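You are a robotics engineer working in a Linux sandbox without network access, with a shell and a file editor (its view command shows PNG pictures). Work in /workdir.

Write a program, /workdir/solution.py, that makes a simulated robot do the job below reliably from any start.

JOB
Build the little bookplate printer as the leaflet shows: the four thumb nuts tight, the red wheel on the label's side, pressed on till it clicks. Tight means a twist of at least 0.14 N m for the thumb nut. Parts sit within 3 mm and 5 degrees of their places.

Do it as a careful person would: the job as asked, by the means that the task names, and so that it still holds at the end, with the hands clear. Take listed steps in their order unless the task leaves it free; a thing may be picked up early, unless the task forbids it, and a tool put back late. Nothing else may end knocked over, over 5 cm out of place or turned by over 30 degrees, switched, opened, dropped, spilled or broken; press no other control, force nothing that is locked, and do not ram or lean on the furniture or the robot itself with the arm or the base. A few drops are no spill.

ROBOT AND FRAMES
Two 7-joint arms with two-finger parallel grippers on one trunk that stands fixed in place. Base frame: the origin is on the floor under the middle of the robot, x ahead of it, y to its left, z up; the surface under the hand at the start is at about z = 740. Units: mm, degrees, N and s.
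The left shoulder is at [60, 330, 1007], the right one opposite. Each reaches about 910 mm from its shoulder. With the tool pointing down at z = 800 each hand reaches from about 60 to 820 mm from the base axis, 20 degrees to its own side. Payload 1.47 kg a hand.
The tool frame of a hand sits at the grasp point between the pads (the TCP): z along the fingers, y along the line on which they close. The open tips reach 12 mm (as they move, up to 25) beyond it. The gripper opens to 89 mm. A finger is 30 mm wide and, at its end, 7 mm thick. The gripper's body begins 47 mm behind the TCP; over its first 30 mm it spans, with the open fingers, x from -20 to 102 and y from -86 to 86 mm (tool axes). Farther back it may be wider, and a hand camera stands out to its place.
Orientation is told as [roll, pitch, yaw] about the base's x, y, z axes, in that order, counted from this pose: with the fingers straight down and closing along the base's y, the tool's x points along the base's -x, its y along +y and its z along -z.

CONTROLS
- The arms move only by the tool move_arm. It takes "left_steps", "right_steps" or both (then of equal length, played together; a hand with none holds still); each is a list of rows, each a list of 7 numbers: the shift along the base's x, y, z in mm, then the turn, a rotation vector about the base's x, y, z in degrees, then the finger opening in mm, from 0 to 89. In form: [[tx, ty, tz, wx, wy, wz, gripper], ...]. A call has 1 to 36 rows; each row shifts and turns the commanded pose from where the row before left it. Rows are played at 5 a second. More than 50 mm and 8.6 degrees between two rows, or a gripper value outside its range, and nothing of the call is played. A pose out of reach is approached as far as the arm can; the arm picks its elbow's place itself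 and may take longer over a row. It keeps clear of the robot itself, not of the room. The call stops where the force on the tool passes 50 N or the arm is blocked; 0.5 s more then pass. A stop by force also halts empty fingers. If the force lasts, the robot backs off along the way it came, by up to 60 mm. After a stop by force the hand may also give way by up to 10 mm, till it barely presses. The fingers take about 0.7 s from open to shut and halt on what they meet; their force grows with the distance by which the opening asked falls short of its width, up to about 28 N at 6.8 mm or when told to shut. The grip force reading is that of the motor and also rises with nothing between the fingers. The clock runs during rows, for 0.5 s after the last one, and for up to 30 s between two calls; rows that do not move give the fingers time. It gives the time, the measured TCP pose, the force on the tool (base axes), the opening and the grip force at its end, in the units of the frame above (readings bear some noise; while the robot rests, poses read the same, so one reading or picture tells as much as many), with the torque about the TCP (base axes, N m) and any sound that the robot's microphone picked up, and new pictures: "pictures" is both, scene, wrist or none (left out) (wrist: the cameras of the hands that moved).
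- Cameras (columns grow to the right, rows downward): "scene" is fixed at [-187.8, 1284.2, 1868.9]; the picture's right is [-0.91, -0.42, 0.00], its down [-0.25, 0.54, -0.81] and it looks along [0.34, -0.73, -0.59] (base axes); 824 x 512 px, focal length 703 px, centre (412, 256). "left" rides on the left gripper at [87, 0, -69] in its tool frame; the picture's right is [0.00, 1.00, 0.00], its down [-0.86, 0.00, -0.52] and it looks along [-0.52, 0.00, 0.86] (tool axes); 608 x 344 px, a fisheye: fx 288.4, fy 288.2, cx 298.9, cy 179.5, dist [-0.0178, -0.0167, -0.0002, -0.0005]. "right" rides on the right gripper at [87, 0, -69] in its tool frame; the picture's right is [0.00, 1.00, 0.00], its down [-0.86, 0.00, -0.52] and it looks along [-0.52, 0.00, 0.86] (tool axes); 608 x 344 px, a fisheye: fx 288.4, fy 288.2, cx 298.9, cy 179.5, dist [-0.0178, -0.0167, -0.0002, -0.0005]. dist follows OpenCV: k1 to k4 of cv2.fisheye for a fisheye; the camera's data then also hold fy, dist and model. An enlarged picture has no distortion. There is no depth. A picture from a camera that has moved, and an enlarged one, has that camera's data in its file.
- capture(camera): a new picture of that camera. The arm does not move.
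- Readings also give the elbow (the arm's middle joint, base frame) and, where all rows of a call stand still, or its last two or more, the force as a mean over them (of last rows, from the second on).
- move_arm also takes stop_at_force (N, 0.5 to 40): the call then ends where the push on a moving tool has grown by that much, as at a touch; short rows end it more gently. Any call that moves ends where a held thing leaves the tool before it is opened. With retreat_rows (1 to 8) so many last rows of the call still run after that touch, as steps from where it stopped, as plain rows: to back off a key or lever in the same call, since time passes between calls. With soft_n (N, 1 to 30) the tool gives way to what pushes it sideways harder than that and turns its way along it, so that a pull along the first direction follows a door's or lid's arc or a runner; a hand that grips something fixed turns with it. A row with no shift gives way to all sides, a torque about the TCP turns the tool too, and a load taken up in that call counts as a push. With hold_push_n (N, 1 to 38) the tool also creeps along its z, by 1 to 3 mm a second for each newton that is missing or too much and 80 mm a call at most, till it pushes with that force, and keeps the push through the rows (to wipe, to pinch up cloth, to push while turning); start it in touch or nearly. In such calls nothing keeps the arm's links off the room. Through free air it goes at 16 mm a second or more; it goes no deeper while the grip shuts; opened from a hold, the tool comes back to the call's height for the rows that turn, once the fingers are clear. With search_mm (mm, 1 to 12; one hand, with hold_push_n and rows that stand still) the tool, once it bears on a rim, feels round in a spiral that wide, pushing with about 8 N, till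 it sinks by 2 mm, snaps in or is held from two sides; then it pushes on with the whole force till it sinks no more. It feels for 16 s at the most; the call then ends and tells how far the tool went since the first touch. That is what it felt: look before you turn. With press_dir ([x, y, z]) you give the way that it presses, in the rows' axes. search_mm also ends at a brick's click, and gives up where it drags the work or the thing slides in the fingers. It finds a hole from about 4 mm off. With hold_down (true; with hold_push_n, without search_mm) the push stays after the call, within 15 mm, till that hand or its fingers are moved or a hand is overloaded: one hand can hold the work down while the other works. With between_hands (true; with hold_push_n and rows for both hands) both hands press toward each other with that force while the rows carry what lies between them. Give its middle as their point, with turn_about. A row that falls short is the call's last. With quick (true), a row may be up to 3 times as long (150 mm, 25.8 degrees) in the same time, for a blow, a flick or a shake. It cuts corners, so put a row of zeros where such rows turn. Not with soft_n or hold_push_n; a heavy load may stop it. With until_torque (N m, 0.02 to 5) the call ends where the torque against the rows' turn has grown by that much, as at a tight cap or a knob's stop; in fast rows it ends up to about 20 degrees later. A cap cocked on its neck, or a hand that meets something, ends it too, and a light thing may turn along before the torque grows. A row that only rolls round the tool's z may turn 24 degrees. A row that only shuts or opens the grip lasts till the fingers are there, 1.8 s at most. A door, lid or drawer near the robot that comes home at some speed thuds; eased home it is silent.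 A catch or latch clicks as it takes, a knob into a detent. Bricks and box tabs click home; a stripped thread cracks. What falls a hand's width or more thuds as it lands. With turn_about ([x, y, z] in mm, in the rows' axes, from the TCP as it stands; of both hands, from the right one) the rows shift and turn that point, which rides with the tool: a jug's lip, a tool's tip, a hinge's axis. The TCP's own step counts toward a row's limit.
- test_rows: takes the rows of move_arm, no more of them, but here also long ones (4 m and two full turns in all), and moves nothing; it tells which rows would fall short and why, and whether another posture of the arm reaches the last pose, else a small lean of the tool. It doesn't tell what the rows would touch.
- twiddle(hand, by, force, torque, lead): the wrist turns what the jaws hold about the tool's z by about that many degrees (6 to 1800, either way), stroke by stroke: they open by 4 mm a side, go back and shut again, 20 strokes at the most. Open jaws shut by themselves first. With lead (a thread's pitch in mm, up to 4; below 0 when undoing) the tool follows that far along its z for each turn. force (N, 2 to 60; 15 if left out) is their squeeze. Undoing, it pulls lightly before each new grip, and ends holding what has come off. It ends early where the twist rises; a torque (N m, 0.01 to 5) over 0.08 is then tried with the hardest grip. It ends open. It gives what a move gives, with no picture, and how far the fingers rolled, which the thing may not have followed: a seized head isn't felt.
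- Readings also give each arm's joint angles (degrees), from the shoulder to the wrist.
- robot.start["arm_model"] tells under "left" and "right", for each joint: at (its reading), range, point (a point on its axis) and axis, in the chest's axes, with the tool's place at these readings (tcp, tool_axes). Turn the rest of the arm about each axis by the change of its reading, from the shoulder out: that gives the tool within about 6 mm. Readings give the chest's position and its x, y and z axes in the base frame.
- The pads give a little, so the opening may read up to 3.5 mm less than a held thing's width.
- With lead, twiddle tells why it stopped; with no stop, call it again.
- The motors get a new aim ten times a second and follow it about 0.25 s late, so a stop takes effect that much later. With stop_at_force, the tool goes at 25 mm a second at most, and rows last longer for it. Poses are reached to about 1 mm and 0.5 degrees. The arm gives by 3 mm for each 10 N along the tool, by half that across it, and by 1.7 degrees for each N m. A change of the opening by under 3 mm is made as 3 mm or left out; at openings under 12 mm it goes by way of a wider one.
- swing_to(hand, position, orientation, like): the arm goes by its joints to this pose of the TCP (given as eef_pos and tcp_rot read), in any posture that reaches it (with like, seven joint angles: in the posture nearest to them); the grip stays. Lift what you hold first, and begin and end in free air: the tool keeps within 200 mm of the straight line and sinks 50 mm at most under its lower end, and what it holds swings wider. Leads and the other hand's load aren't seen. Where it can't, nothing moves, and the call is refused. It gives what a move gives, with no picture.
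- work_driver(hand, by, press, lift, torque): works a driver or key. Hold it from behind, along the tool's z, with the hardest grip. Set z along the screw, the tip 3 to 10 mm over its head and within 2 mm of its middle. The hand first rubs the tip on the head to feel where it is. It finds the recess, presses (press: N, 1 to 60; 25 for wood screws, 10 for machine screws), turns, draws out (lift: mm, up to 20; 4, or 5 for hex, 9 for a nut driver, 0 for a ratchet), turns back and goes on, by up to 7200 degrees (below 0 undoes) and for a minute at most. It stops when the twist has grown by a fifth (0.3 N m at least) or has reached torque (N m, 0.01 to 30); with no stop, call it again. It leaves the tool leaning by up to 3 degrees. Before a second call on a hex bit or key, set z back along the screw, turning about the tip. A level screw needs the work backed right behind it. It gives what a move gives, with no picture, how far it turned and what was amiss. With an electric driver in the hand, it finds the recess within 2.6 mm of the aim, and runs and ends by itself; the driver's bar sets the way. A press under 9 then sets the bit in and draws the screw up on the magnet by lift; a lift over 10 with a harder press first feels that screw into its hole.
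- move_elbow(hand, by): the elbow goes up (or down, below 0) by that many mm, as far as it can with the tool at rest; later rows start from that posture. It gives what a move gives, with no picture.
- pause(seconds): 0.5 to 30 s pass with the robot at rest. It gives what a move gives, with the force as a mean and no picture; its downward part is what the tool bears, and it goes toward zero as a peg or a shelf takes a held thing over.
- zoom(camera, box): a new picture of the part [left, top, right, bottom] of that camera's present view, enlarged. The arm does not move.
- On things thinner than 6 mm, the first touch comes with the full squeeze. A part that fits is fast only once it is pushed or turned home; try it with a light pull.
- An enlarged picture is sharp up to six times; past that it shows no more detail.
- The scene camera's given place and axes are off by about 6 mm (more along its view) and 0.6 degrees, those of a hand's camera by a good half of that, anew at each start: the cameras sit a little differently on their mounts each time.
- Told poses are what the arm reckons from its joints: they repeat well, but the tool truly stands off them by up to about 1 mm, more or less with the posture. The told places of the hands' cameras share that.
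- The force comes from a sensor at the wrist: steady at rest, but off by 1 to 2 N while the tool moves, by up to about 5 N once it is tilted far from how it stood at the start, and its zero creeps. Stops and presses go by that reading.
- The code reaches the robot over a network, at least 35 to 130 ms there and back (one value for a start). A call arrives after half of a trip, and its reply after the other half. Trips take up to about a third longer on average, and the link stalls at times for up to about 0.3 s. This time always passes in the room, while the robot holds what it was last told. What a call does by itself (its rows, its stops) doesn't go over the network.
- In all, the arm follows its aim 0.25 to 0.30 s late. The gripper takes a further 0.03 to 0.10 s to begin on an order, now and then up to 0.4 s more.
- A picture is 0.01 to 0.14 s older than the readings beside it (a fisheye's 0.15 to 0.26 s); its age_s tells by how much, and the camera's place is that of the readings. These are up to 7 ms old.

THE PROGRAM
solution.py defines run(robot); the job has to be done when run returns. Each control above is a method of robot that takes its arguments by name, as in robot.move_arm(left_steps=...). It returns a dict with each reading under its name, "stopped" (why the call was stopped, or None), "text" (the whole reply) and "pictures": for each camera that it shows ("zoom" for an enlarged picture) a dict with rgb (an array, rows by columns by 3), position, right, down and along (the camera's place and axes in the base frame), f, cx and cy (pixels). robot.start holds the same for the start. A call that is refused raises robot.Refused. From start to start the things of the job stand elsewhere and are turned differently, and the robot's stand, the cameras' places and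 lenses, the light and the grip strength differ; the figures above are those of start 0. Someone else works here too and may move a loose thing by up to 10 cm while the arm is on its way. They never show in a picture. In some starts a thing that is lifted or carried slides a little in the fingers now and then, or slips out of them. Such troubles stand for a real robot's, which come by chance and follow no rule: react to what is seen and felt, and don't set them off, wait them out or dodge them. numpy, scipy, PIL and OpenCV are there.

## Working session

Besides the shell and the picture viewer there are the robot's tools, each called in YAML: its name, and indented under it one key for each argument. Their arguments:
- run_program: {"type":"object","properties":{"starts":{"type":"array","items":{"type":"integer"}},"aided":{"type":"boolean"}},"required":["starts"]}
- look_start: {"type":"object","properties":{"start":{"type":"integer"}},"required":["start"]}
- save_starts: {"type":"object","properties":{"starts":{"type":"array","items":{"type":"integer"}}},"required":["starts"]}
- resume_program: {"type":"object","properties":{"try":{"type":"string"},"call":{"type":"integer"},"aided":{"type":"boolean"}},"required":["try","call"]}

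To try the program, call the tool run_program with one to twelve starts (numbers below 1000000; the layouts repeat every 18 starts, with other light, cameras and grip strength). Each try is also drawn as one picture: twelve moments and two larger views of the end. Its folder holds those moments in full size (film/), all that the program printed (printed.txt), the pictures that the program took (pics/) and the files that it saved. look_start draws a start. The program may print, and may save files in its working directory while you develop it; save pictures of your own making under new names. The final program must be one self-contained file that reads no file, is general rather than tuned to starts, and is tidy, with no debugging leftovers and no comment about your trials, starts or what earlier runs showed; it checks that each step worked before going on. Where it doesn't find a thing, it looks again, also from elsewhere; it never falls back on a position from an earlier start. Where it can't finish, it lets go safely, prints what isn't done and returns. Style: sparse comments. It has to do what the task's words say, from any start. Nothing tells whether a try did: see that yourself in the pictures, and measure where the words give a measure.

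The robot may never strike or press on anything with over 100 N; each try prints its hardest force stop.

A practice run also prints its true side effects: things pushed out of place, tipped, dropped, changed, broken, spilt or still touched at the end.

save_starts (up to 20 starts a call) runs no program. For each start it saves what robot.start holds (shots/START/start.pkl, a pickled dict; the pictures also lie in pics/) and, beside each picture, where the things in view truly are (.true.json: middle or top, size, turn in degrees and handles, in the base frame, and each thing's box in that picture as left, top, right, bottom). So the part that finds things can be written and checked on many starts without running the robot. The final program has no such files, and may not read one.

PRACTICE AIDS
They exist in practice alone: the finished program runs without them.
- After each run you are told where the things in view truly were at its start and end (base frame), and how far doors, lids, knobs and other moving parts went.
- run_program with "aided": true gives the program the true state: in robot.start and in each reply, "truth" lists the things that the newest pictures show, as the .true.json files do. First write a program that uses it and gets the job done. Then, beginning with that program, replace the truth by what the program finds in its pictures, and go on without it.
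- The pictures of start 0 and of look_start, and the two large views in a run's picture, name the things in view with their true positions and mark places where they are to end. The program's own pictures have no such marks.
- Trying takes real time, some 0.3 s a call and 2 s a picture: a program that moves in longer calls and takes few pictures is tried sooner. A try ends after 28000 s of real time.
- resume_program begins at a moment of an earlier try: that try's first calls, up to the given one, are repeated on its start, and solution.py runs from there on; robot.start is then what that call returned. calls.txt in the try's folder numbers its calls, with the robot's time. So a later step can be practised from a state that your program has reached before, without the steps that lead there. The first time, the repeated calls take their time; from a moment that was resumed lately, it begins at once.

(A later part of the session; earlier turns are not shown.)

```bash
cd /workdir && wc -l src/*.py && cat src/a_head.py src/d_arm.py src/e_plan.py
```

```text
   60 src/a_head.py
  216 src/b_vision.py
  130 src/c_models.py
  186 src/d_arm.py
  143 src/e_plan.py
  299 src/f_find.py
  325 src/g_job.py
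  319 src/h_build.py
 1678 total
"""Builds the little bookplate printer. Units: mm, degrees, N; poses are 4 x 4 matrices in the base frame."""
import collections
import contextlib
import functools
import itertools
import math

import cv2
import numpy as np
from scipy.spatial.transform import Rotation

X, Y, Z = np.eye(3)
DOWN = np.diag([-1.0, 1.0, -1.0])


def turn(axis, degrees):
    return Rotation.from_rotvec(np.radians(degrees) * np.asarray(axis, float)).as_matrix()


def rotvec(R):
    return np.degrees(Rotation.from_matrix(R).as_rotvec())


def pose(p=(0, 0, 0), R=np.eye(3)):
    T = np.eye(4)
    T[:3, :3], T[:3, 3] = R, p
    return T


def inv(T):
    return pose(-T[:3, :3].T @ T[:3, 3], T[:3, :3].T)


def apply(T, points):
    return np.asarray(points, float) @ T[:3, :3].T + T[:3, 3]


def shifted(T, d):
    return pose(T[:3, 3] + d, T[:3, :3])


def unit(v):
    return v / (np.linalg.norm(v, axis=-1, keepdims=True) + 1e-12)


def heading(v):
    return math.degrees(math.atan2(v[1], v[0]))


def angle(a, b):
    return math.degrees(math.acos(np.clip(unit(a) @ unit(b), -1, 1)))


def wrap(degrees):
    return (degrees + 180) % 360 - 180


def hand_pose(p, yaw, pitch=0.0):
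    """Fingers down, the camera behind them seen along yaw; a pitch below 0 points the fingers ahead."""
    return pose(p, turn(Z, yaw) @ turn(Y, pitch) @ DOWN)


# ---------------------------------------------------------------- arms

SPARE = np.array([15, 15, 15, 42, 15, 15, 22])


class Trouble(Exception):
    """A step did not work as planned."""


def split_yaw(R):
    """R as a turn about the vertical after the smallest tilt."""
    q = Rotation.from_matrix(R @ DOWN).as_quat()
    yaw = math.degrees(2 * math.atan2(q[2], q[3]))
    return yaw, rotvec(turn(Z, -yaw) @ R @ DOWN)


class Arm:
    def __init__(self, robot, name):
        self.robot, self.name, self.side = robot, name, 1 if name == "left" else -1
        self.read(robot.start)
        self.opening, self.held, self.hold, self.width = 89.0, None, None, 0.0
        model = robot.start["arm_model"][name]
        chest = pose(robot.start["chest position"], np.array(robot.start["chest axes"]).T)
        self.points, self.axes = apply(chest, model["point"]), unit(np.array(model["axis"]) @ chest[:3, :3].T)
        self.zero, self.limits = np.array(model["at"]), np.array(model["range"])
        self.tool = chest @ pose(model["tcp"], Rotation.from_matrix(np.array(model["tool_axes"]).T).as_matrix())
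        self.shoulder = self.points[0]
        self.lens = robot.start["pictures"][name]
        self.told = inv(self.T) @ camera_pose(self.lens)
        self.camera, self.sureness = self.told, 0.0

    def read(self, reply):
        n = self.name
        self.T = pose(reply[n + "_eef_pos"], Rotation.from_euler("xyz", reply[n + "_tcp_rot"], degrees=True).as_matrix() @ DOWN)
        self.force, self.moment = np.array(reply[n + "_force"]), np.array(reply[n + "_moment"])
        self.gap, self.joints = reply[n + "_finger_gap"], np.array(reply[n + "_joint angles"])
        self.reply = reply
        return reply

    @property
    def at(self):
        return self.T[:3, 3].copy()

    def chain(self, q):
        """The tool's pose and each joint's point and axis at these angles."""
        M, points, axes = np.eye(4), [], []
        for p, a, change in zip(self.points, self.axes, q - self.zero):
            points.append(apply(M, p))
            axes.append(M[:3, :3] @ a)
            R = cv2.Rodrigues(a * math.radians(change))[0]
            M = M @ pose(p - R @ p, R)
        return M @ self.tool, np.array(points), np.array(axes)

    def wound(self, T):
        """The yaw of a pose counted from the shoulder's direction, the way that the last joint winds: 0 to 360."""
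        wrist = T[:3, 3] - 200 * T[:3, 2] - self.shoulder
        return (self.side * (split_yaw(T[:3, :3])[0] - heading(wrist))) % 360

    def solve(self, T, spare=1.0):
        """Joint angles with the elbow up that reach T with some room to spare, or None."""
        wrist = T[:3, 3] - 200 * T[:3, 2] - self.shoulder
        q = np.array([10 - self.side * heading(wrist), 15, -15, 100, 0, 65, self.wound(T) - 180])
        for _ in range(40):
            M, points, axes = self.chain(q)
            error = np.append(T[:3, 3] - M[:3, 3], 5 * rotvec(T[:3, :3] @ M[:3, :3].T))
            if np.abs(error).max() < 0.5:
                inside = (q > self.limits[:, 0] + spare * SPARE) & (q < self.limits[:, 1] - spare * np.minimum(SPARE, 22))
                return q if inside.all() else None
            J = np.vstack([np.radians(np.cross(axes, M[:3, 3] - points)).T, 5 * axes.T])
            step = J.T @ np.linalg.solve(J @ J.T + 0.02 * np.eye(6), error)
            q = q + step * min(1, 20 / np.abs(step).max())
        return None

    def play(self, rows, **options):
        """Plays rows, in several calls if need be; tells whether they were stopped."""
        for first in range(0, len(rows), 36):
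            part = [[float(v) for v in row] for row in rows[first:first + 36]]
            reply = self.read(self.robot.move_arm(**{self.name + "_steps": part}, pictures="none", **options))
            self.opening = part[-1][6]
            self.feel()
            if reply["stopped"]:
                return True
        return False

    def feel(self):
        if self.held and self.gap < self.width - 5.5:
            kind, self.held = self.held.kind, None
            raise Trouble(f"the {kind} slipped out of the fingers")

    def route(self, goals, pace):
        """The poses on the way through the goals; wide turns go the way that the last joint allows."""
        poses, T, wound = [], self.T, self.wound(self.T)
        wound += 360 * round((self.joints[6] + 180 - wound) / 360)
        for goal in goals:
            (yaw0, tilt0), (yaw1, tilt1) = split_yaw(T[:3, :3]), split_yaw(goal[:3, :3])
            sweep = wrap(yaw1 - yaw0)
            if abs(sweep) > 12:
                sweep += 360 * round((self.side * (self.wound(goal) - wound) - sweep) / 360)
            d = goal[:3, 3] - T[:3, 3]
            n = max(1, math.ceil(max(np.linalg.norm(d) / pace, (abs(sweep) + np.linalg.norm(tilt1 - tilt0)) / 8)))
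            poses += [pose(T[:3, 3] + d * k, turn(Z, yaw0 + sweep * k) @ turn(tilt0 + (tilt1 - tilt0) * k, 1) @ DOWN)
                      for k in np.arange(1, n + 1) / n]
            T, wound = goal, self.wound(goal)
        return poses

    def go(self, *goals, gap=None, pace=40.0, settle=0, **options):
        gap, poses = self.opening if gap is None else gap, [self.T] + self.route(goals, pace)
        rows = [[*(b - a)[:3, 3], *rotvec(b[:3, :3] @ a[:3, :3].T), gap] for a, b in zip(poses, poses[1:])]
        return self.play(rows + [[0] * 6 + [gap]] * settle, **options)

    def shift(self, d, pace=40.0, gap=None, settle=0, **options):
        gap, n = self.opening if gap is None else gap, max(1, math.ceil(np.linalg.norm(d) / pace))
        return self.play([[*(np.asarray(d) / n), 0, 0, 0, gap]] * n + [[0] * 6 + [gap]] * settle, **options)

    def press(self, force, way=-Z, rows=2, **options):
        self.play([[0] * 6 + [self.opening]] * rows, hold_push_n=force, press_dir=[float(v) for v in way], **options)

    def swing(self, T):
        """Goes to a pose in the usual posture."""
        q, angles = self.solve(T), Rotation.from_matrix(T[:3, :3] @ DOWN).as_euler("xyz", degrees=True)
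        try:
            self.read(self.robot.swing_to(hand=self.name, position=T[:3, 3].tolist(), orientation=angles.tolist(),
                                          **({} if q is None else {"like": q.tolist()})))
        except self.robot.Refused:
            self.go(T)

    def off(self, T):
        """How far the tool is from a pose, in mm or degrees."""
        return max(np.linalg.norm(T[:3, 3] - self.at), np.linalg.norm(rotvec(T[:3, :3] @ self.T[:3, :3].T)))

    def grip(self, gap):
        self.play([[0] * 6 + [gap]] * 2)

    def rest(self, seconds=0.5):
        self.read(self.robot.pause(seconds=seconds))
        self.feel()

    def boxes(self, T=None, gap=None, camera=True):
        T = self.T if T is None else T
        return [(T @ B, half) for B, half in gripper_boxes(self.gap if gap is None else gap, camera)]

    def pixels(self, points):
        """Where points of the room lie in the fisheye picture."""
        c = apply(inv(self.T @ self.camera), points)
        r = np.hypot(c[..., 0], c[..., 1]) + 1e-9
        t = np.arctan2(r, c[..., 2])
        t = t * (1 + sum(k * np.minimum(t, 1.3) ** (2 * i + 2) for i, k in enumerate(self.lens["dist"])))
        return c[..., :2] * (t / r)[..., None] * [self.lens["f"], self.lens["fy"]] + [self.lens["cx"], self.lens["cy"]]

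    def zoom(self, points):
        """An enlarged picture that takes in these points."""
        height, width = self.lens["rgb"].shape[:2]
        uv = self.pixels(np.asarray(points, float))
        low = np.clip(uv.min(0) - 6, 0, [width - 60, height - 60])
        high = np.clip(uv.max(0) + 6, low + 60, [width, height])
        return self.robot.zoom(camera=self.name, box=[int(v) for v in (*low, *high)])["pictures"]["zoom"]

    def view(self, points):
        return View(self.zoom(points), self.T @ self.camera, self.boxes(camera=False))

    def calibrate(self):
        """Finds the camera's place on the hand from pictures of the fingers."""
        pairs = []
        for gap in (40, 89):
            self.grip(gap)
            self.rest()
            shape = finger_shape(self.gap)
            frame = [(x, s * (gap / 2 + 16), z) for x, z in ((22, 32), (-15, -20)) for s in (-1, 1)]
            pairs.append((View(self.zoom(apply(self.T, frame)), self.told), shape))
        offsets = sorted(itertools.product((0, -2.5, 2.5, -5, 5), (0, -2.5, 2.5, -5, 5), (0, -6, 6)), key=np.linalg.norm)
        for offset in offsets:
            start = pose(self.told[:3, :3] @ offset)
            T = fit(pairs, np.eye(4), (4, 4, 5, 0.25, 0.25, 0.25), (24, 16, 12, 8, 5, 3, 2), start=start)
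            share = support(pairs, T)[0]
            if share > self.sureness:
                self.camera, self.sureness = inv(T) @ self.told, share
            if share > 0.93:
                break
        log("calibrated", self.name, self.camera[:3, 3], self.sureness, offset)  #dev


def camera_pose(picture):
    axes = np.stack([picture["right"], picture["down"], picture["along"]], 1)
    return pose(picture["position"], Rotation.from_matrix(axes).as_matrix())


# ---------------------------------------------------------------- clearances and grasps

def clearances(first, second, enough=30.0):
    """For each of the second boxes a lower bound of its distance from the first; below 0 where they overlap."""
    out = np.full(len(second), float(enough))
    if not first or not second:
        return out
    (A, a), (B, b) = ((np.array([box[0] for box in boxes]), np.array([box[1] for box in boxes])) for boxes in (first, second))
    local = np.einsum("nmi,mij->nmj", A[:, None, :3, 3] - B[None, :, :3, 3], B[:, :3, :3])
    rough = np.linalg.norm(np.maximum(np.abs(local) - b, 0), axis=2) - np.linalg.norm(a, axis=1)[:, None]
    i, j = np.nonzero(rough < enough)
    u, v = A[i, :3, :3].transpose(0, 2, 1), B[j, :3, :3].transpose(0, 2, 1)
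    across = np.cross(u[:, :, None], v[:, None]).reshape(-1, 9, 3)
    axes = np.concatenate([u, v, across / np.maximum(np.linalg.norm(across, axis=2, keepdims=True), 1e-3)], 1)
    apart = np.abs(np.einsum("nki,ni->nk", axes, A[i, :3, 3] - B[j, :3, 3]))
    apart -= np.einsum("nkj,nj->nk", np.abs(np.einsum("nki,nji->nkj", axes, u)), a[i])
    apart -= np.einsum("nkj,nj->nk", np.abs(np.einsum("nki,nji->nkj", axes, v)), b[j])
    apart[np.linalg.norm(axes, axis=2) < 0.99] = -1e3
    np.minimum.at(out, j, apart.max(1))
    return out


def clearance(first, second, enough=30.0):
    return float(clearances(first, second, enough).min(initial=enough))


def back(T, distance):
    return T @ pose((0, 0, -distance))


def upward(T):
    return [back(T, 70), back(T, 45), shifted(T, 30 * Z)]


def clear_of_rods(T):
    top = max(30, TABLE + MAT[2] + ROD_TOP + 70 - T[2, 3])
    return [shifted(T, k * top * Z) for k in (1, 0.6, 0.3)] + [back(T, 70), back(T, 45)]


Plan = collections.namedtuple("Plan", "cost thing arm grasp goal first_gap last_gap")


class Grasp:
    """A pose of the tool in a part's frame."""

    def __init__(self, closing, approach, tips, width, cost):
        R = np.stack([np.cross(closing, approach), closing, approach], 1)
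        self.G, self.width, self.cost = pose(tips - approach * tip(width), R), width, cost


def grasp_family(closing, way, width, depths, pitches=(0,), offsets=(0,), about=0.0):
    """Grasps from one way: the tips go to a depth past the part's origin, the hand pitches about the closing line."""
    out = []
    for s, (k, depth), pitch, offset in itertools.product((1, -1), enumerate(depths), pitches, offsets):
        approach = turn(closing, pitch) @ way
        tips = way * about + approach * (depth - about) + offset * np.cross(closing, way)
        out.append(Grasp(s * closing, approach, tips, width, 2 * k + 0.1 * abs(pitch) + 0.25 * abs(offset - offsets[0])))
    return out


def fitting_grasps(kind):
    """The grasps in which a part can be put in its place, cheapest first."""
    if kind in BARS:
        depths = [min(13, BARS[kind] - 5) - BARS[kind] / 2, 8.5 - BARS[kind] / 2]
        families = [grasp_family(Y, -Z, 16, depths, (0, -15, 15), (0, -14, 14), depths[0])]
    elif kind == "nut":
        families = [grasp_family(turn(Z, a) @ Y, -Z, 25.5, (5, 3)) for a in range(0, 180, 30)]
    elif kind == "wheel":
        families = [grasp_family(turn(Z, a) @ Y, -Z, 58, depths, pitches, about=about) for a in range(0, 180, 15)
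                    for depths, pitches, about in (((8, 4), (-45, 45, -60, 60, -90, 90), 0), ((0,), (-110, 110, -120, 120), -7))]
    elif kind in ("plate", "felt"):
        size = (56, (2.5,)) if kind == "plate" else (52, (5, 1.4))
        families = [grasp_family(Y, -Z, *size, (0, -15, 15), (s * 59, s * 48)) for s in (-1, 1)]
    else:
        ways = [turn(X, a) @ -Z for a in range(-40, 41, 10)]
        families = [grasp_family(np.cross(way, X), way, 32, (9, 6), (0, -10, 10, -25, 25)) for way in ways]
    return sorted(sum(families, []), key=lambda grasp: grasp.cost)


def pinches(kind):
    """The ways to squeeze a part: the closing line, the width, and the points that a pad can bear on."""
    if kind in ROUND:
        line = np.outer(np.linspace(-4.2, 4.2, 9), Z)
        return [(turn(Z, a) @ Y, 25.5 if kind == "nut" else 58, line) for a in range(0, 180, 30)]
    if kind.endswith("roller"):
        return [(turn(X, a) @ Y, 32, np.outer(np.arange(-30, 31, 2), X)) for a in (0, -20, 20, -40, 40)]
    half = SHAPES[kind].boxes[0][1]
    grid = np.array(list(itertools.product(*(np.linspace(0.5 - h, h - 0.5, 11) for h in half))))
    return [(axis, 2 * half @ axis, grid[np.abs(grid @ axis) < 1e-6]) for axis in (Y, Z, X) if half @ axis < 43]


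def faces(kind, closing, tilts):
    """The directions in a part that point up when it lies at one of the tilts with the closing line level."""
    if kind.endswith("roller"):
        return [np.cross(X, closing)]
    side, over = Y if closing[2] else np.cross(closing, Z), 0 if kind in EITHER_WAY else 180
    return [up for up, tilt in ((Z, 0), (side, 90), (-side, 90), (-Z, over)) if tilt in tilts and abs(up @ closing) < 0.01]


def carrying_grasps(thing, room, tilts):
    """Grasps for laying a part on the mat at one of the tilts, cheapest first.

    With each come the part's pose over the mat as it is let go, and the pose that it tips into.
    """
    now, edge, out = thing.T[2, :3], thing.shape.rows[:, :3], []
    near = [box for box, clear in zip(room, clearances(thing.boxes(), room, 50)) if clear < 50]
    depth, offset = (v.ravel() for v in np.meshgrid(np.arange(-34, 13.0), np.arange(-36, 37, 3.0)))
    for (closing, width, face), pitch in itertools.product(pinches(thing.kind), range(-70, 71, 10)):
        approach = turn(closing, pitch) @ unit(closing * (closing @ now) - now)
        if approach @ now > -0.33:
            continue
        across = np.cross(closing, approach)
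        tips = np.outer(depth, approach) + np.outer(offset, across)
        sunk = depth[:, None] - face @ approach
        bearing = (sunk > 0.8) & (sunk < 20) & (np.abs(offset[:, None] - face @ across) < 14)
        share = bearing / np.maximum(bearing.sum(1, keepdims=True), 1)
        spread = np.sqrt(np.maximum(share @ (face ** 2).sum(1) - ((share @ face) ** 2).sum(1), 1e-6))
        lever = np.linalg.norm(np.cross(share @ face, now), axis=1)
        ends = np.array(list(itertools.product((-16, 0, 16), (-width / 2 - 9.7, width / 2 + 9.7), (0, -20))))
        fingers = tips[:, None] + np.vstack([ends, ends * [1, (width + 5) / (width + 19.4), 1]]) @ [across, closing, approach]
        usable = (spread > 1) & (lever < 5 * spread) & ~((sunk > 45) & (np.abs(offset[:, None] - face @ across) < 90)).any(1)
        usable[usable] = ~within(apply(thing.T, fingers[usable].reshape(-1, 3)), near, 1.2).reshape(-1, 24).any(1)
        for up in faces(thing.kind, closing, tilts) if usable.any() else ():
            tips_over = angle(up, now) > 40 and (thing.kind in BARS or up[2] > 0)
            leeway = TIPPING.get(thing.kind, 0) * np.sign(np.cross(up, now) @ closing) * tips_over
            for lean in {0, leeway / 2, leeway}:
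                held_up = turn(closing, lean) @ up
                drop = np.maximum((edge @ held_up).min() + 1.2 - (fingers @ held_up).min(1), 0)
                strain = 0.003 * (pitch ** 2 + angle(approach, -held_up) ** 2) + 0.1 * abs(lean) + 4 * (width > 80)
                cost = strain + 14 / spread + 0.25 * lever + drop + 0.05 * np.abs(offset)
                for band in (offset < -13, np.abs(offset) < 13, offset > 13) if approach @ held_up < -0.33 else ():
                    for k in sorted(np.flatnonzero(usable & band & (drop < 7)), key=cost.__getitem__)[:1]:
                        released, resting = (pose(-(edge @ u).min() * Z, np.array([np.cross(closing, u), closing, u])) for u in (held_up, up))
                        out += [(Grasp(s * closing, approach, tips[k], width, cost[k]), shifted(released, drop[k] * Z), resting) for s in (1, -1)]
    return sorted(out, key=lambda option: option[0].cost)


GRASPS = {kind: fitting_grasps(kind) for kind in SHAPES if kind not in ("base", "mat")}
SUPPORTS = [grasp_family(Y, -Z, 68, (-36,), (0, -15, 15, -30, 30), (s * 68,), -36) for s in (-1, 1)]
# How far from lying flat a part may be let go and still tip that way.
TIPPING = {"nut": 36, "cap": 28, "bearing": 18}
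```

```bash
cd /workdir && cat src/f_find.py src/c_models.py
```

```text
# ---------------------------------------------------------------- finding things

CELL, LEAFLET = 4.0, 440.0
COLOURS = {"base": "green", "plate": "pale", "felt": "pale", "long roller": "pale", "short roller": "grey",
           "wheel": "red", "block": "green", "bearing": "brass", "cap": "black", "nut": "brass"}
FAMILY = {"pale": "grey", "black": "grey"}
UPRIGHT, SIDE, OVER = np.eye(3), turn(X, 90), turn(X, 180)
# How each kind can lie on a flat top, with the height of its origin.
RESTS = {"base": [(UPRIGHT, 0)], "plate": [(UPRIGHT, 4), (OVER, 4)], "felt": [(UPRIGHT, 2.5), (OVER, 2.5)],
         "long roller": [(UPRIGHT, 16)], "short roller": [(UPRIGHT, 16)],
         "wheel": [(UPRIGHT, 20.5), (SIDE, 29), (OVER, 7)], "nut": [(UPRIGHT, 8.5), (SIDE, 12.8), (OVER, 4.5)]}
RESTS.update({kind: [(UPRIGHT, h / 2), (SIDE, 8), (SIDE.T, 8), (OVER, h / 2)] for kind, h in BARS.items()})
# The heights of the battens and cradles that some parts are laid out on.
SPACERS = {"plate": 8, "felt": 8, "long roller": 2, "short roller": 2}
# Other ways round that look much the same.
TWINS = {"bearing": [SIDE, SIDE.T, OVER], "cap": [SIDE, SIDE.T, OVER], "nut": [OVER], "wheel": [OVER],
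         "long roller": [turn(Z, 180)]}


class Thing:
    def __init__(self, kind, T, flat=True):
        self.kind, self.shape = kind, SHAPES[kind]
        self.lay(T, flat)

    def lay(self, T, flat):
        """Sets the pose; of the poses that look the same it takes the most upright one."""
        R = T[:3, :3]
        if self.kind.endswith("roller") and abs(R[2, 0]) < 0.99:
            y = unit(np.cross(Z, R[:, 0]))
            R = np.stack([R[:, 0], y, np.cross(R[:, 0], y)], 1)
        elif self.kind in ROUND:
            y = unit(np.cross(Z, R[:, 2]) if abs(R[2, 2]) < 0.999 else np.cross(R[:, 2], X))
            R = np.stack([np.cross(y, R[:, 2]), y, R[:, 2]], 1)
        elif self.kind in EITHER_WAY and R[2, 2] < -0.5:
            R = R @ OVER
        self.T, self.flat = pose(T[:3, 3], R), flat

    def boxes(self, T=None):
        return self.shape.placed(self.T if T is None else T)


def ramp(values, low, high):
    return np.clip((values - low) / (high - low), 0, 1)


def tints(view, mat):
    """How much each pixel looks like each colour, judged against the mat."""
    logs = np.log(view.smooth - 6)
    on_mat = view.cover(SHAPES["mat"].placed(mat), -4) & ~view.cover(view.blockers)
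    shown = logs[on_mat] if on_mat.any() else logs.reshape(-1, 3)
    warm = np.minimum(shown[:, 0] - shown[:, 1], shown[:, 1] - shown[:, 2])
    r, g, b = np.moveaxis(logs - np.median(shown[warm >= np.percentile(warm, 40)], 0), 2, 0)
    green = ramp(g - r, 0.24, 0.34) * ramp(-r, -0.25, -0.1)
    grey = ramp(b - r, 0.08, 0.2) * (1 - green)
    brass = np.maximum(ramp(g - b, 0.14, 0.28), ramp(2 * g - b - r, 0.16, 0.3)) * (1 - green)
    return {"green": green, "grey": grey, "black": grey * ramp(-g, -0.15, 0.05), "pale": grey * ramp(g, -0.3, -0.05),
            "brass": brass, "red": ramp(r - g - 0.6 * np.maximum(g - b, 0), 0.25, 0.5)}


def outline(views, shape, R, p, blur, count=60):
    """For many poses at once, how well the shape's edges lie on edges in the pictures (0 to 1)."""
    rows = shape.rows[np.linspace(0, len(shape.rows) - 1, count).astype(int)].astype(np.float32)
    R, p = R.astype(np.float32), p.astype(np.float32)
    points, tangents = rows[:, :3] @ R.transpose(0, 2, 1) + p[:, None], rows[:, 3:6] @ R.transpose(0, 2, 1)
    hits, seen = np.zeros(len(p)), np.full(len(p), 0.15 * count)
    for view in views:
        near = np.flatnonzero(view.inside(view.project(p), -0.3 * np.ptp(rows[:, :3], axis=0).max()))
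        eye = ((view.eye - p[near])[:, None] @ R[near])[:, 0]
        facing = [eye @ n.T - (n * rows[:, :3]).sum(1) > 0.1 * np.linalg.norm(eye, axis=1)[:, None] for n in (rows[:, 6:9], rows[:, 9:12])]
        uv = view.project(points[near])
        along = view.project(points[near] + tangents[near]) - uv
        weight = (facing[0] | facing[1]) * view.inside(uv) * np.where(facing[0] & facing[1], 0.5, 1)
        u, v = np.moveaxis(np.rint(uv).astype(int) * (weight > 0)[..., None], 2, 0)
        slant = np.rint(np.arctan2(along[..., 1], along[..., 0]) * SLANTS / np.pi).astype(int) % SLANTS
        width = 4 * blur * max(1, 0.6 * view.f / np.linalg.norm(view.eye - p[0]))
        hits[near] += (weight / (1 + (view.distances[slant, v, u] / width) ** 2)).sum(1)
        seen[near] += weight.sum(1)
    return hits / seen


def evolve(score, R, p, spread, rng, axes=np.eye(3), rounds=5, keep=40, brood=16):
    """Improves the best of many poses by trying others round them; returns them best first, with their scores."""
    for k in range(rounds):
        merit = score(R, p, 3.5 * 0.8 ** k)
        order = np.argsort(-merit)
        cells = np.hstack([np.rint(p / spread[:3].max() / 1.5), np.rint(3 * np.abs(R[:, :, 0]))])[order]
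        best = order[np.sort(np.unique(cells, axis=0, return_index=True)[1])[:keep]]
        if k == rounds - 1:
            return [(pose(p[i], R[i]), merit[i]) for i in best]
        noise = rng.normal(size=(len(best), brood, 6)) * spread * 0.75 ** k * np.linspace(0, 1, brood)[:, None] ** 0.5
        R = Rotation.from_rotvec(np.radians(noise[..., 3:].reshape(-1, 3) @ axes.T)).as_matrix() @ np.repeat(R[best], brood, 0)
        p = (p[best, None] + noise[..., :3] @ axes.T).reshape(-1, 3)


def guesses(view, shape, T, spread, axes=np.eye(3)):
    """T and a few poses round it where the outline suits the picture."""
    rng, spread = np.random.default_rng(0), np.asarray(spread, float)
    noise = rng.normal(size=(1500, 6)) * spread
    R, p = Rotation.from_rotvec(np.radians(noise[:, 3:] @ axes.T)).as_matrix() @ T[:3, :3], T[:3, 3] + noise[:, :3] @ axes.T
    found = evolve(lambda R, p, blur: outline([view], shape, R, p, blur, 120), R, p, spread / 3, rng, axes)
    return [T] + [U for U, _ in found[:5:2]]


def track(view, shape, T, spread, sigma, blockers=(), axes=np.eye(3)):
    """The pose near T that one picture shows, and the share of its edges seen."""
    pairs, best = [(view, shape)], (T, 0.0)
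    for k, start in enumerate(guesses(view, shape, T, spread, axes)):
        U = fit(pairs, T, sigma, (12, 8, 5, 3, 2, 2), blockers, start, axes)
        share, count = support(pairs, U, blockers=blockers)
        share *= min(1, count / 25)
        if share > best[1] + 0.03 * (k > 0):
            best = U, share
    return best


def find_mat(views):
    """The mat's pose, from its edges and from the lighter wood beyond its ends, and the share of edges seen."""
    shape, light = SHAPES["mat"], [np.log(view.smooth.sum(2)) for view in views]
    ends = np.array([[(x, s * (MAT[1] / 2 + d), 0) for x in range(-120, 121, 30) for s in (-1, 1)] for d in (-14, 14)])

    def score(R, p, blur):
        merit = outline(views, shape, R, p, blur)
        for view, image in zip(views, light):
            inner, outer = (view.project(row @ R.transpose(0, 2, 1) + p[:, None]) for row in ends)
            rise = np.clip(view.sample(image, outer) - view.sample(image, inner), -0.15, 0.15)
            merit += (rise * (view.inside(inner) & view.inside(outer))).mean(1)
        return merit

    grid = np.array(list(itertools.product(range(330, 800, 8), range(-300, 301, 12), range(-8, 9, 2))), float)
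    R = Rotation.from_rotvec(np.radians(grid[:, 2:]) * Z).as_matrix()
    p = np.column_stack([grid[:, :2], np.full(len(grid), TABLE + MAT[2])])
    found = evolve(score, R, p, np.array([5, 8, 0, 0, 0, 1]), np.random.default_rng(0))
    log("mat", [(T[:2, 3].round(), round(m, 2)) for T, m in found[:20:3]])  #dev
    pairs = [(view, shape) for view in views]
    T = fit(pairs, found[0][0], (10, 10, 0.01, 0.01, 0.01, 2))
    return T, support(pairs, T)[0]


class Bench:
    """The mat, the table round it, and whatever stands behind it."""

    def __init__(self, mat, views):
        self.mat, self.top, self.far = mat, mat[2, 3], MAT[0] / 2
        place = lambda box: (mat @ box[0], box[1])
        self.table = [place(span((-self.far - 30, -550, -60), (self.far + 140, 550, -MAT[2])))]
        self.solid = self.table + SHAPES["mat"].placed(mat)
        ys, bare, seen = np.arange(-550, 551, 10), 0, 0
        strip = apply(mat, [[(self.far + x, y, -MAT[2]) for x in (30, 45, 60)] for y in ys])
        for view in views:
            uv = view.project(strip)
            shown = view.inside(uv) & (view.sample(np.float32(view.cover(view.blockers, 2)), uv) == 0)
            shown &= np.abs(strip[..., 1] - view.eye[1]) < 200
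            bare = bare + (shown & (view.sample(sum(tints(view, mat).values()), uv) < 0.3)).sum(1)
            seen = seen + shown.sum(1)
        taken = np.convolve(bare < 0.5 * seen, np.ones(3), "same") > 0
        self.behind = []
        for first, last in np.flatnonzero(np.diff(np.r_[0, taken, 0])).reshape(-1, 2):
            low, high = ys[first], ys[last - 1]
            if high - low > 90:
                board = pose((self.far + 70, (low + high) / 2, 150), turn(Y, 19.3)), np.array([10, (high - low) / 2, 170])
                front = self.far + (40 if abs(high - low - LEAFLET) < 50 else 7)
                self.behind += [place(span((front, low, -MAT[2]), (self.far + 140, high, 67))), place(board)]
            log("behind", low, high)  #dev

    def tops(self, kind, T, base):
        """The heights of the tops that a thing there may lie on."""
        outside = (np.abs(apply(inv(self.mat), T[:3, 3])) - MAT / 2)[:2].max()
        on_deck = base is not None and (np.abs(apply(inv(base), T[:3, 3]))[:2] < [105, 58]).all()
        tops = self.top + np.array([0, -MAT[2], DECK, SPACERS.get(kind, 0)])
        return tops[[outside < 3, outside > -3, on_deck, outside < 0 and not on_deck]]


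def levelled(kind, T, tops):
    """The nearest way of lying flat, and whether that is on one of the floors; None if the thing leans."""
    for rest, height in RESTS[kind]:
        up = T[:3, :3] @ rest[2]
        if kind.endswith("roller"):
            up = np.cross(T[:3, 0], np.cross(Z, T[:3, 0]))
        elif kind in ROUND and rest is SIDE:
            up = np.cross(T[:3, 2], np.cross(Z, T[:3, 2]))
        if angle(up, Z) < 14:
            R = turn(unit(np.cross(up, Z)), angle(up, Z)) @ T[:3, :3]
            z = min((floor + height for floor in tops), key=lambda z: abs(z - T[2, 3]))
            resting = abs(z - T[2, 3]) < 4.5
            return pose([*T[:2, 3], z if resting else T[2, 3]], R), resting
    return None, False


def settle(views, kind, T, tops, blockers, reaches=(8, 5, 3, 2, 2)):
    """The best pose near T, either way round and leaning or flat: (pose, share of edges seen, whether flat)."""
    pairs, options = [(view, SHAPES[kind]) for view in views], []
    for twin in [UPRIGHT] + TWINS.get(kind, []):
        free = fit(pairs, T @ pose(R=twin), (8, 8, 6, 8, 8, 10), reaches, blockers)
        options.append((free, False, 0.0))
        flat, resting = levelled(kind, free, tops)
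        if flat is not None:
            flat = fit(pairs, flat, (8, 8, 0.1 if resting and len(views) == 1 else 3, 0.02, 0.02, 10), reaches[1:], blockers)
            options.append((flat, True, 0.05 if resting else 0.03))
    scored = [(*support(pairs, T, blockers=blockers), T, flat, bonus) for T, flat, bonus in options]
    share, count, T, flat, _ = max(scored, key=lambda s: s[0] + s[4])
    if flat:
        T = levelled(kind, T, tops)[0]
    log("   settle", kind, " ".join("%.2f%s" % (s[0], "f" * s[3]) for s in scored), count)  #dev
    return T, share * min(1, count / 40), flat


class Search:
    """Looks for parts in a set of views: by colour in a grid of cells over the bench, then by outline."""

    def __init__(self, views, bench, doubts, rng):
        self.views, self.bench, self.doubts, self.rng = views, bench, doubts, rng
        self.low, high = corners(bench.table).min(0) - 20, corners(bench.table).max(0) + 20
        self.low[2], high[2] = bench.top - MAT[2] - CELL / 2, bench.top + ROD_TOP + 30
        axes = [np.arange(a, b, CELL, np.float32) for a, b in zip(self.low, high)]
        self.size = np.array([len(a) for a in axes])
        self.cells = np.stack(np.meshgrid(*axes, indexing="ij"), -1).reshape(-1, 3)
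        self.tints, self.pixels = [tints(view, bench.mat) for view in views], []
        for view in views:
            uv = view.project(self.cells)
            self.pixels.append((np.rint(uv).astype(np.int32) @ [1, view.rgb.shape[1]] * view.inside(uv)).astype(np.int32))
        self.blind = [view.cover(view.blockers, 2) | view.cover(bench.behind, -3) | ~view.cover(bench.table) for view in views]
        self.free = ~within(self.cells, bench.solid + bench.behind, -1.5)
        self.ground = np.full(self.size[:2], bench.top, np.float32)
        self.known, self.blockers, self.base = [], [], None

    def add(self, kind, T):
        boxes = SHAPES[kind].placed(T)
        self.known.append((kind, [view.cover(boxes, 1.5) for view in self.views]))
        self.blockers += boxes
        self.base = T if kind == "base" else self.base
        near = np.flatnonzero(np.abs(self.cells[:, 1] - T[1, 3]) < 130)
        self.free[near[within(self.cells[near], boxes, -2)]] = False
        for box in boxes:
            (x0, y0, _), (x1, y1, _) = (np.maximum((f(corners([box], 25), 0) - self.low) / CELL, 0).astype(int) for f in (np.min, np.max))
            self.ground[x0:x1, y0:y1] = np.maximum(self.ground[x0:x1, y0:y1], corners([box])[:, 2].max())

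    def volume(self, colour, on_top):
        """How well each cell agrees with the colour in the views that show it."""
        total, seen = np.zeros(len(self.cells), np.float32), np.zeros(len(self.cells), np.float32)
        for k, (tint, pixels) in enumerate(zip(self.tints, self.pixels)):
            weight = ~self.blind[k]
            for kind, covers in self.known:
                alike = FAMILY.get(COLOURS[kind], COLOURS[kind]) == FAMILY.get(colour, colour)
                weight = weight & ~(covers[k] & ((alike and not on_top) | (tint[colour] < 0.5)))
            weight[0, 0] = False
            total += (tint[colour] * weight).ravel()[pixels]
            seen += weight.ravel()[pixels]
        return self.free * (total / (seen + 0.4)) ** 2

    def find(self, kind, on_top=False):
        """One more part of a kind, or None. With on_top it may lie on something of its own colour."""
        shape, rng, volume = SHAPES[kind], self.rng, self.volume(COLOURS[kind], on_top)
        extent = corners(shape.boxes)
        points = rng.uniform(extent.min(0) - 9, extent.max(0) + 9, (4000, 3))
        core = points[within(points, shape.boxes, -0.5)][:24]
        halo = points[within(points, shape.boxes, 9) & ~within(points, shape.boxes, 5)][:32]
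        probes, signs = np.vstack([core, halo]), np.repeat([1 / len(core), -0.8 / len(halo)], [len(core), len(halo)])
        strides = np.array([self.size[1] * self.size[2], self.size[2], 1])

        def filled(R, p):
            cell = np.rint((probes @ R.transpose(0, 2, 1) + p[:, None] - self.low) / CELL).astype(int)
            return volume[np.clip(cell, 0, self.size - 1) @ strides] @ signs

        def score(R, p, blur):
            lowest = (R[:, 2] @ extent.T).min(1) + p[:, 2]
            ground = self.ground[tuple(np.clip((p - self.low) / CELL, 0, self.size - 1).astype(int).T[:2])]
            astray = np.maximum(self.bench.top - MAT[2] - 4 - lowest, 0) + np.maximum(lowest - ground - 13, 0)
            doubt = sum(np.linalg.norm(p - spot, axis=1) < 15 for what, spot in self.doubts if what == kind)
            return filled(R, p) + 1.5 * outline(self.views, shape, R, p, blur) - 0.05 * astray - 0.15 * doubt

        middle = core.mean(0) if kind == "base" else np.zeros(3)
        above = self.cells[:, 2] - np.repeat(self.ground, self.size[2]) - middle[2]
        seeds = np.flatnonzero((volume > 0.25) & (np.abs(above) <= CELL / 2 if kind == "base" else above < 45))
        if not len(seeds):
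            return None
        seeds = rng.choice(seeds, min(len(seeds), 2500), False, volume[seeds] ** 2 / (volume[seeds] ** 2).sum())
        turns = [turn(Z, a) @ rest for rest, _ in RESTS[kind][:2] for a in range(0, 360, 8)]
        if kind != "base":
            turns += list(Rotation.from_quat(rng.normal(size=(500, 4))).as_matrix())
        turns = np.array(turns)
        steps = np.rint((probes - middle) @ turns.transpose(0, 2, 1) / CELL).astype(int) @ strides
        rough = np.array([volume.take(seeds[:, None] + step, mode="clip") @ signs for step in steps])
        which = np.argsort(-rough, 0)[:3]
        order = np.argsort(-np.take_along_axis(rough, which, 0).ravel())[:2500]
        R = turns[which.ravel()[order]]
        p = self.cells[seeds[order % len(seeds)]] - R @ middle
        found = evolve(score, R, p, np.array([5, 5, 1, 0, 0, 3] if kind == "base" else [3, 3, 3, 6, 6, 5]), rng)
        results, tried = [], []
        for T, merit in found:
            if len(tried) < 3 and merit > found[0][1] - 0.15 and all(
                    np.linalg.norm(T[:3, 3] - U[:3, 3]) > 8 or np.abs(T[:3, :3].T @ U[:3, :3]).max(0).min() < 0.9 for U in tried):
                tried.append(T)
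                views = [view for view in self.views if view.inside(view.project(T[:3, 3]), -20)]
                results.append((*settle(views, kind, T, self.bench.tops(kind, T, self.base), self.blockers), merit))
        T, share, flat, merit = max(results, key=lambda r: r[1] + 0.5 * r[3])
        log("find", kind, T[:3, 3], "merit %.2f filled %.2f share %.2f" % (merit, filled(T[None, :3, :3], T[None, :3, 3])[0], share), flat, len(seeds))  #dev
        return Thing(kind, T, flat) if share > 0.42 and merit > 0.9 else None


# ---------------------------------------------------------------- the gripper and the parts

HOLE, NOTCH, COLLAR = 1, 2, 3
RODS = [(a, b) for b in (43, -43) for a in (-30, 30)]
ROD_TOP, DECK = 112.0, 14.0
TABLE, MAT = 740.0, np.array([280.0, 860.0, 9.0])


def tip(gap):
    """How far the finger tips reach beyond the TCP."""
    return float(np.interp(gap, [0, 16, 26, 32, 40, 50, 58, 70, 89], [24.3, 25.2, 25.1, 24.7, 24.0, 22.7, 21.0, 18.4, 12.2]))


def finger_shape(gap):
    shape, end = Shape(), tip(gap) - 0.003 * gap
    for s in (-1, 1):
        y = s * 0.505 * gap
        shape.line([15.7, y + s * 7.1, end - 4], [15.7, y + s * 7.1, end - (14 if gap > 60 else 11)], X, X, 0.7)
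        shape.line([14.7, y + s * 2.7, end - 1], [14.7, y + s * 6.3, end - 1], X, X, 0.5)
        shape.line([11, y, end - 1.15], [-11, y, end - 1.15], X, X, 1)
        shape.line([-15, y, end - 5], [-15, y, end - 30], X, X, 1)
    return shape


def span(low, high):
    low, high = np.asarray(low, float), np.asarray(high, float)
    return pose((low + high) / 2), np.abs(high - low) / 2


def gripper_boxes(gap, camera=True):
    end, y = tip(gap), gap / 2
    boxes = [span((-23, -50, -70), (23, 50, -45)), span((-34, -47, -140), (34, 47, -70))]
    for s in (-1, 1):
        boxes += [span((-16, s * y, end - 42), (16, s * (y + 7.2), end)),
                  span((-9, s * y, end - 42), (9, s * (y + 13), end - 10)),
                  span((-13, s * (y + 3), end - 60), (13, s * (y + 24), end - 36)),
                  span((-10, s * (y + 20), end - 76), (10, s * (50 + 0.84 * y), end - 50))]
    if camera:
        boxes += [span((-54, -17, -122), (-30, 17, -78)), span((-48, -48, -260), (48, 48, -140)),
                  span((20, -14, -128), (80, 14, -47)), (pose((96, 0, -80), turn(Y, -31)), np.array([14, 17, 13.0]))]
    return boxes


def bar_shape(height, notches):
    shape, half = Shape(), height / 2
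    shape.block((0, 0, 0), (84, 16, height), 1.5, bevel=0.15,
                keep=lambda p: (abs(p[:, 0]) > 7.4) | ~np.isin(np.sign(p[:, 2]), notches))
    for s, a in itertools.product((-1, 1), repeat=2):
        shape.ring((a * 30.1, 0, s * half), 4.8, s * Z, 20, tag=HOLE)
        if s in notches:
            shape.line((a * 6.6, -7, s * half), (a * 6.6, 7, s * half), s * Z, s * Z, 1.5, NOTCH)
            shape.ring((0, a * 8, s * half), 6.5, a * Y, 12, arc=(-75, 75), u=-s * Z, tag=NOTCH)
    return shape


def nut_shape():
    """The origin is the middle of the head; the collar is below it."""
    shape = Shape()
    for s in (-1, 1):
        shape.ring((0, 0, s * 4.5), 12.8, s * Z, 36, solid=True)
    shape.side((0, 0, -4), (0, 0, 4), 12.8, 1.2)
    shape.ring((0, 0, 4.5), 4.3, Z, 24, tag=HOLE)
    shape.ring((0, 0, -8.5), 4.3, -Z, 24, tag=HOLE)
    shape.ring((0, 0, -8.5), 8.0, -Z, 30, solid=True, tag=COLLAR)
    shape.side((0, 0, -8.2), (0, 0, -4.8), 8.0, 1.0, COLLAR)
    shape.boxes = [(pose(R=turn(Z, a)), np.array([12.5, 5.2, 4.5])) for a in (0, 45, 90, 135)]
    return shape


def roller_shape(reach):
    """The axis is x; the stub at +x ends at reach."""
    shape = Shape()
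    for s, end in ((-1, 53), (1, reach)):
        shape.ring((s * 32.8, 0, 0), 15.8, s * X, 36, solid=True)
        shape.ring((s * (end - 0.3), 0, 0), 5.4, s * X, 16, solid=True)
        shape.side((s * 35, 0, 0), (s * (end - 2), 0, 0), 5.9, 1.5)
    shape.side((-31, 0, 0), (31, 0, 0), 16)
    shape.boxes = [(pose(R=turn(X, a)), np.array([33, 14.7, 6.1])) for a in (0, 45, 90, 135)]
    shape.boxes.append(span((-53, -4.5, -4.5), (reach, 4.5, 4.5)))
    return shape


def slab_shape(size):
    shape = Shape()
    shape.block((0, 0, 0), size, 2.5, 2.0, 0.3)
    return shape


def mat_shape():
    """The origin is the middle of its top."""
    shape = Shape()
    shape.block((0, 0, -MAT[2] / 2), MAT, 8, 8, keep=lambda p: p[:, 2] > -1)
    return shape


def wheel_shape():
    """The origin is the middle of the rim; the hub is below it."""
    shape = Shape()
    shape.ring((0, 0, -20.5), 11, -Z, 30, solid=True)
    shape.side((0, 0, -20), (0, 0, -8), 11, 1.5)
    for s in (-1, 1):
        shape.ring((0, 0, s * 3.5), 29, s * Z, 60, solid=True)
        shape.ring((0, 0, s * 6.5), 26, s * Z, 48)
    shape.ring((0, 0, 7.3), 7.5, Z, 20, solid=True, tag=COLLAR)
    shape.boxes = [(pose(R=turn(Z, a)), np.array([26.5, 11, 6])) for a in (0, 45, 90, 135)]
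    shape.boxes.append(span((-8, -8, -20.5), (8, 8, 0)))
    return shape


def base_shape():
    """The origin is under its middle; x runs along it and the label faces -y."""
    shape = Shape()
    shape.block((0, 0, 6.9), (209.5, 115.6, 13.4), 3, 4)
    for s in (-1, 1):
        shape.block((s * 68.2, 0, 32.9), (11.5, 67.7, 37.8), 3, 4)
    for a, b in RODS:
        shape.side((a, b, 16), (a, b, 109), 3.95, 2)
        shape.ring((a, b, ROD_TOP), 3, Z, 12, tag=HOLE)
        shape.boxes.append(span((a - 3.4, b - 3.4, DECK), (a + 3.4, b + 3.4, ROD_TOP)))
    return shape


SHAPES = {"base": base_shape(), "bearing": bar_shape(22, [1]), "block": bar_shape(46, [-1, 1]),
          "cap": bar_shape(16, [-1]), "nut": nut_shape(), "short roller": roller_shape(53),
          "long roller": roller_shape(78), "plate": slab_shape((190, 56, 8)), "felt": slab_shape((110, 52, 5)),
          "wheel": wheel_shape(), "mat": mat_shape()}
BARS = {"bearing": 22.0, "block": 46.0, "cap": 16.0}
ROUND, EITHER_WAY = ("nut", "wheel"), ("block", "plate", "felt")
```

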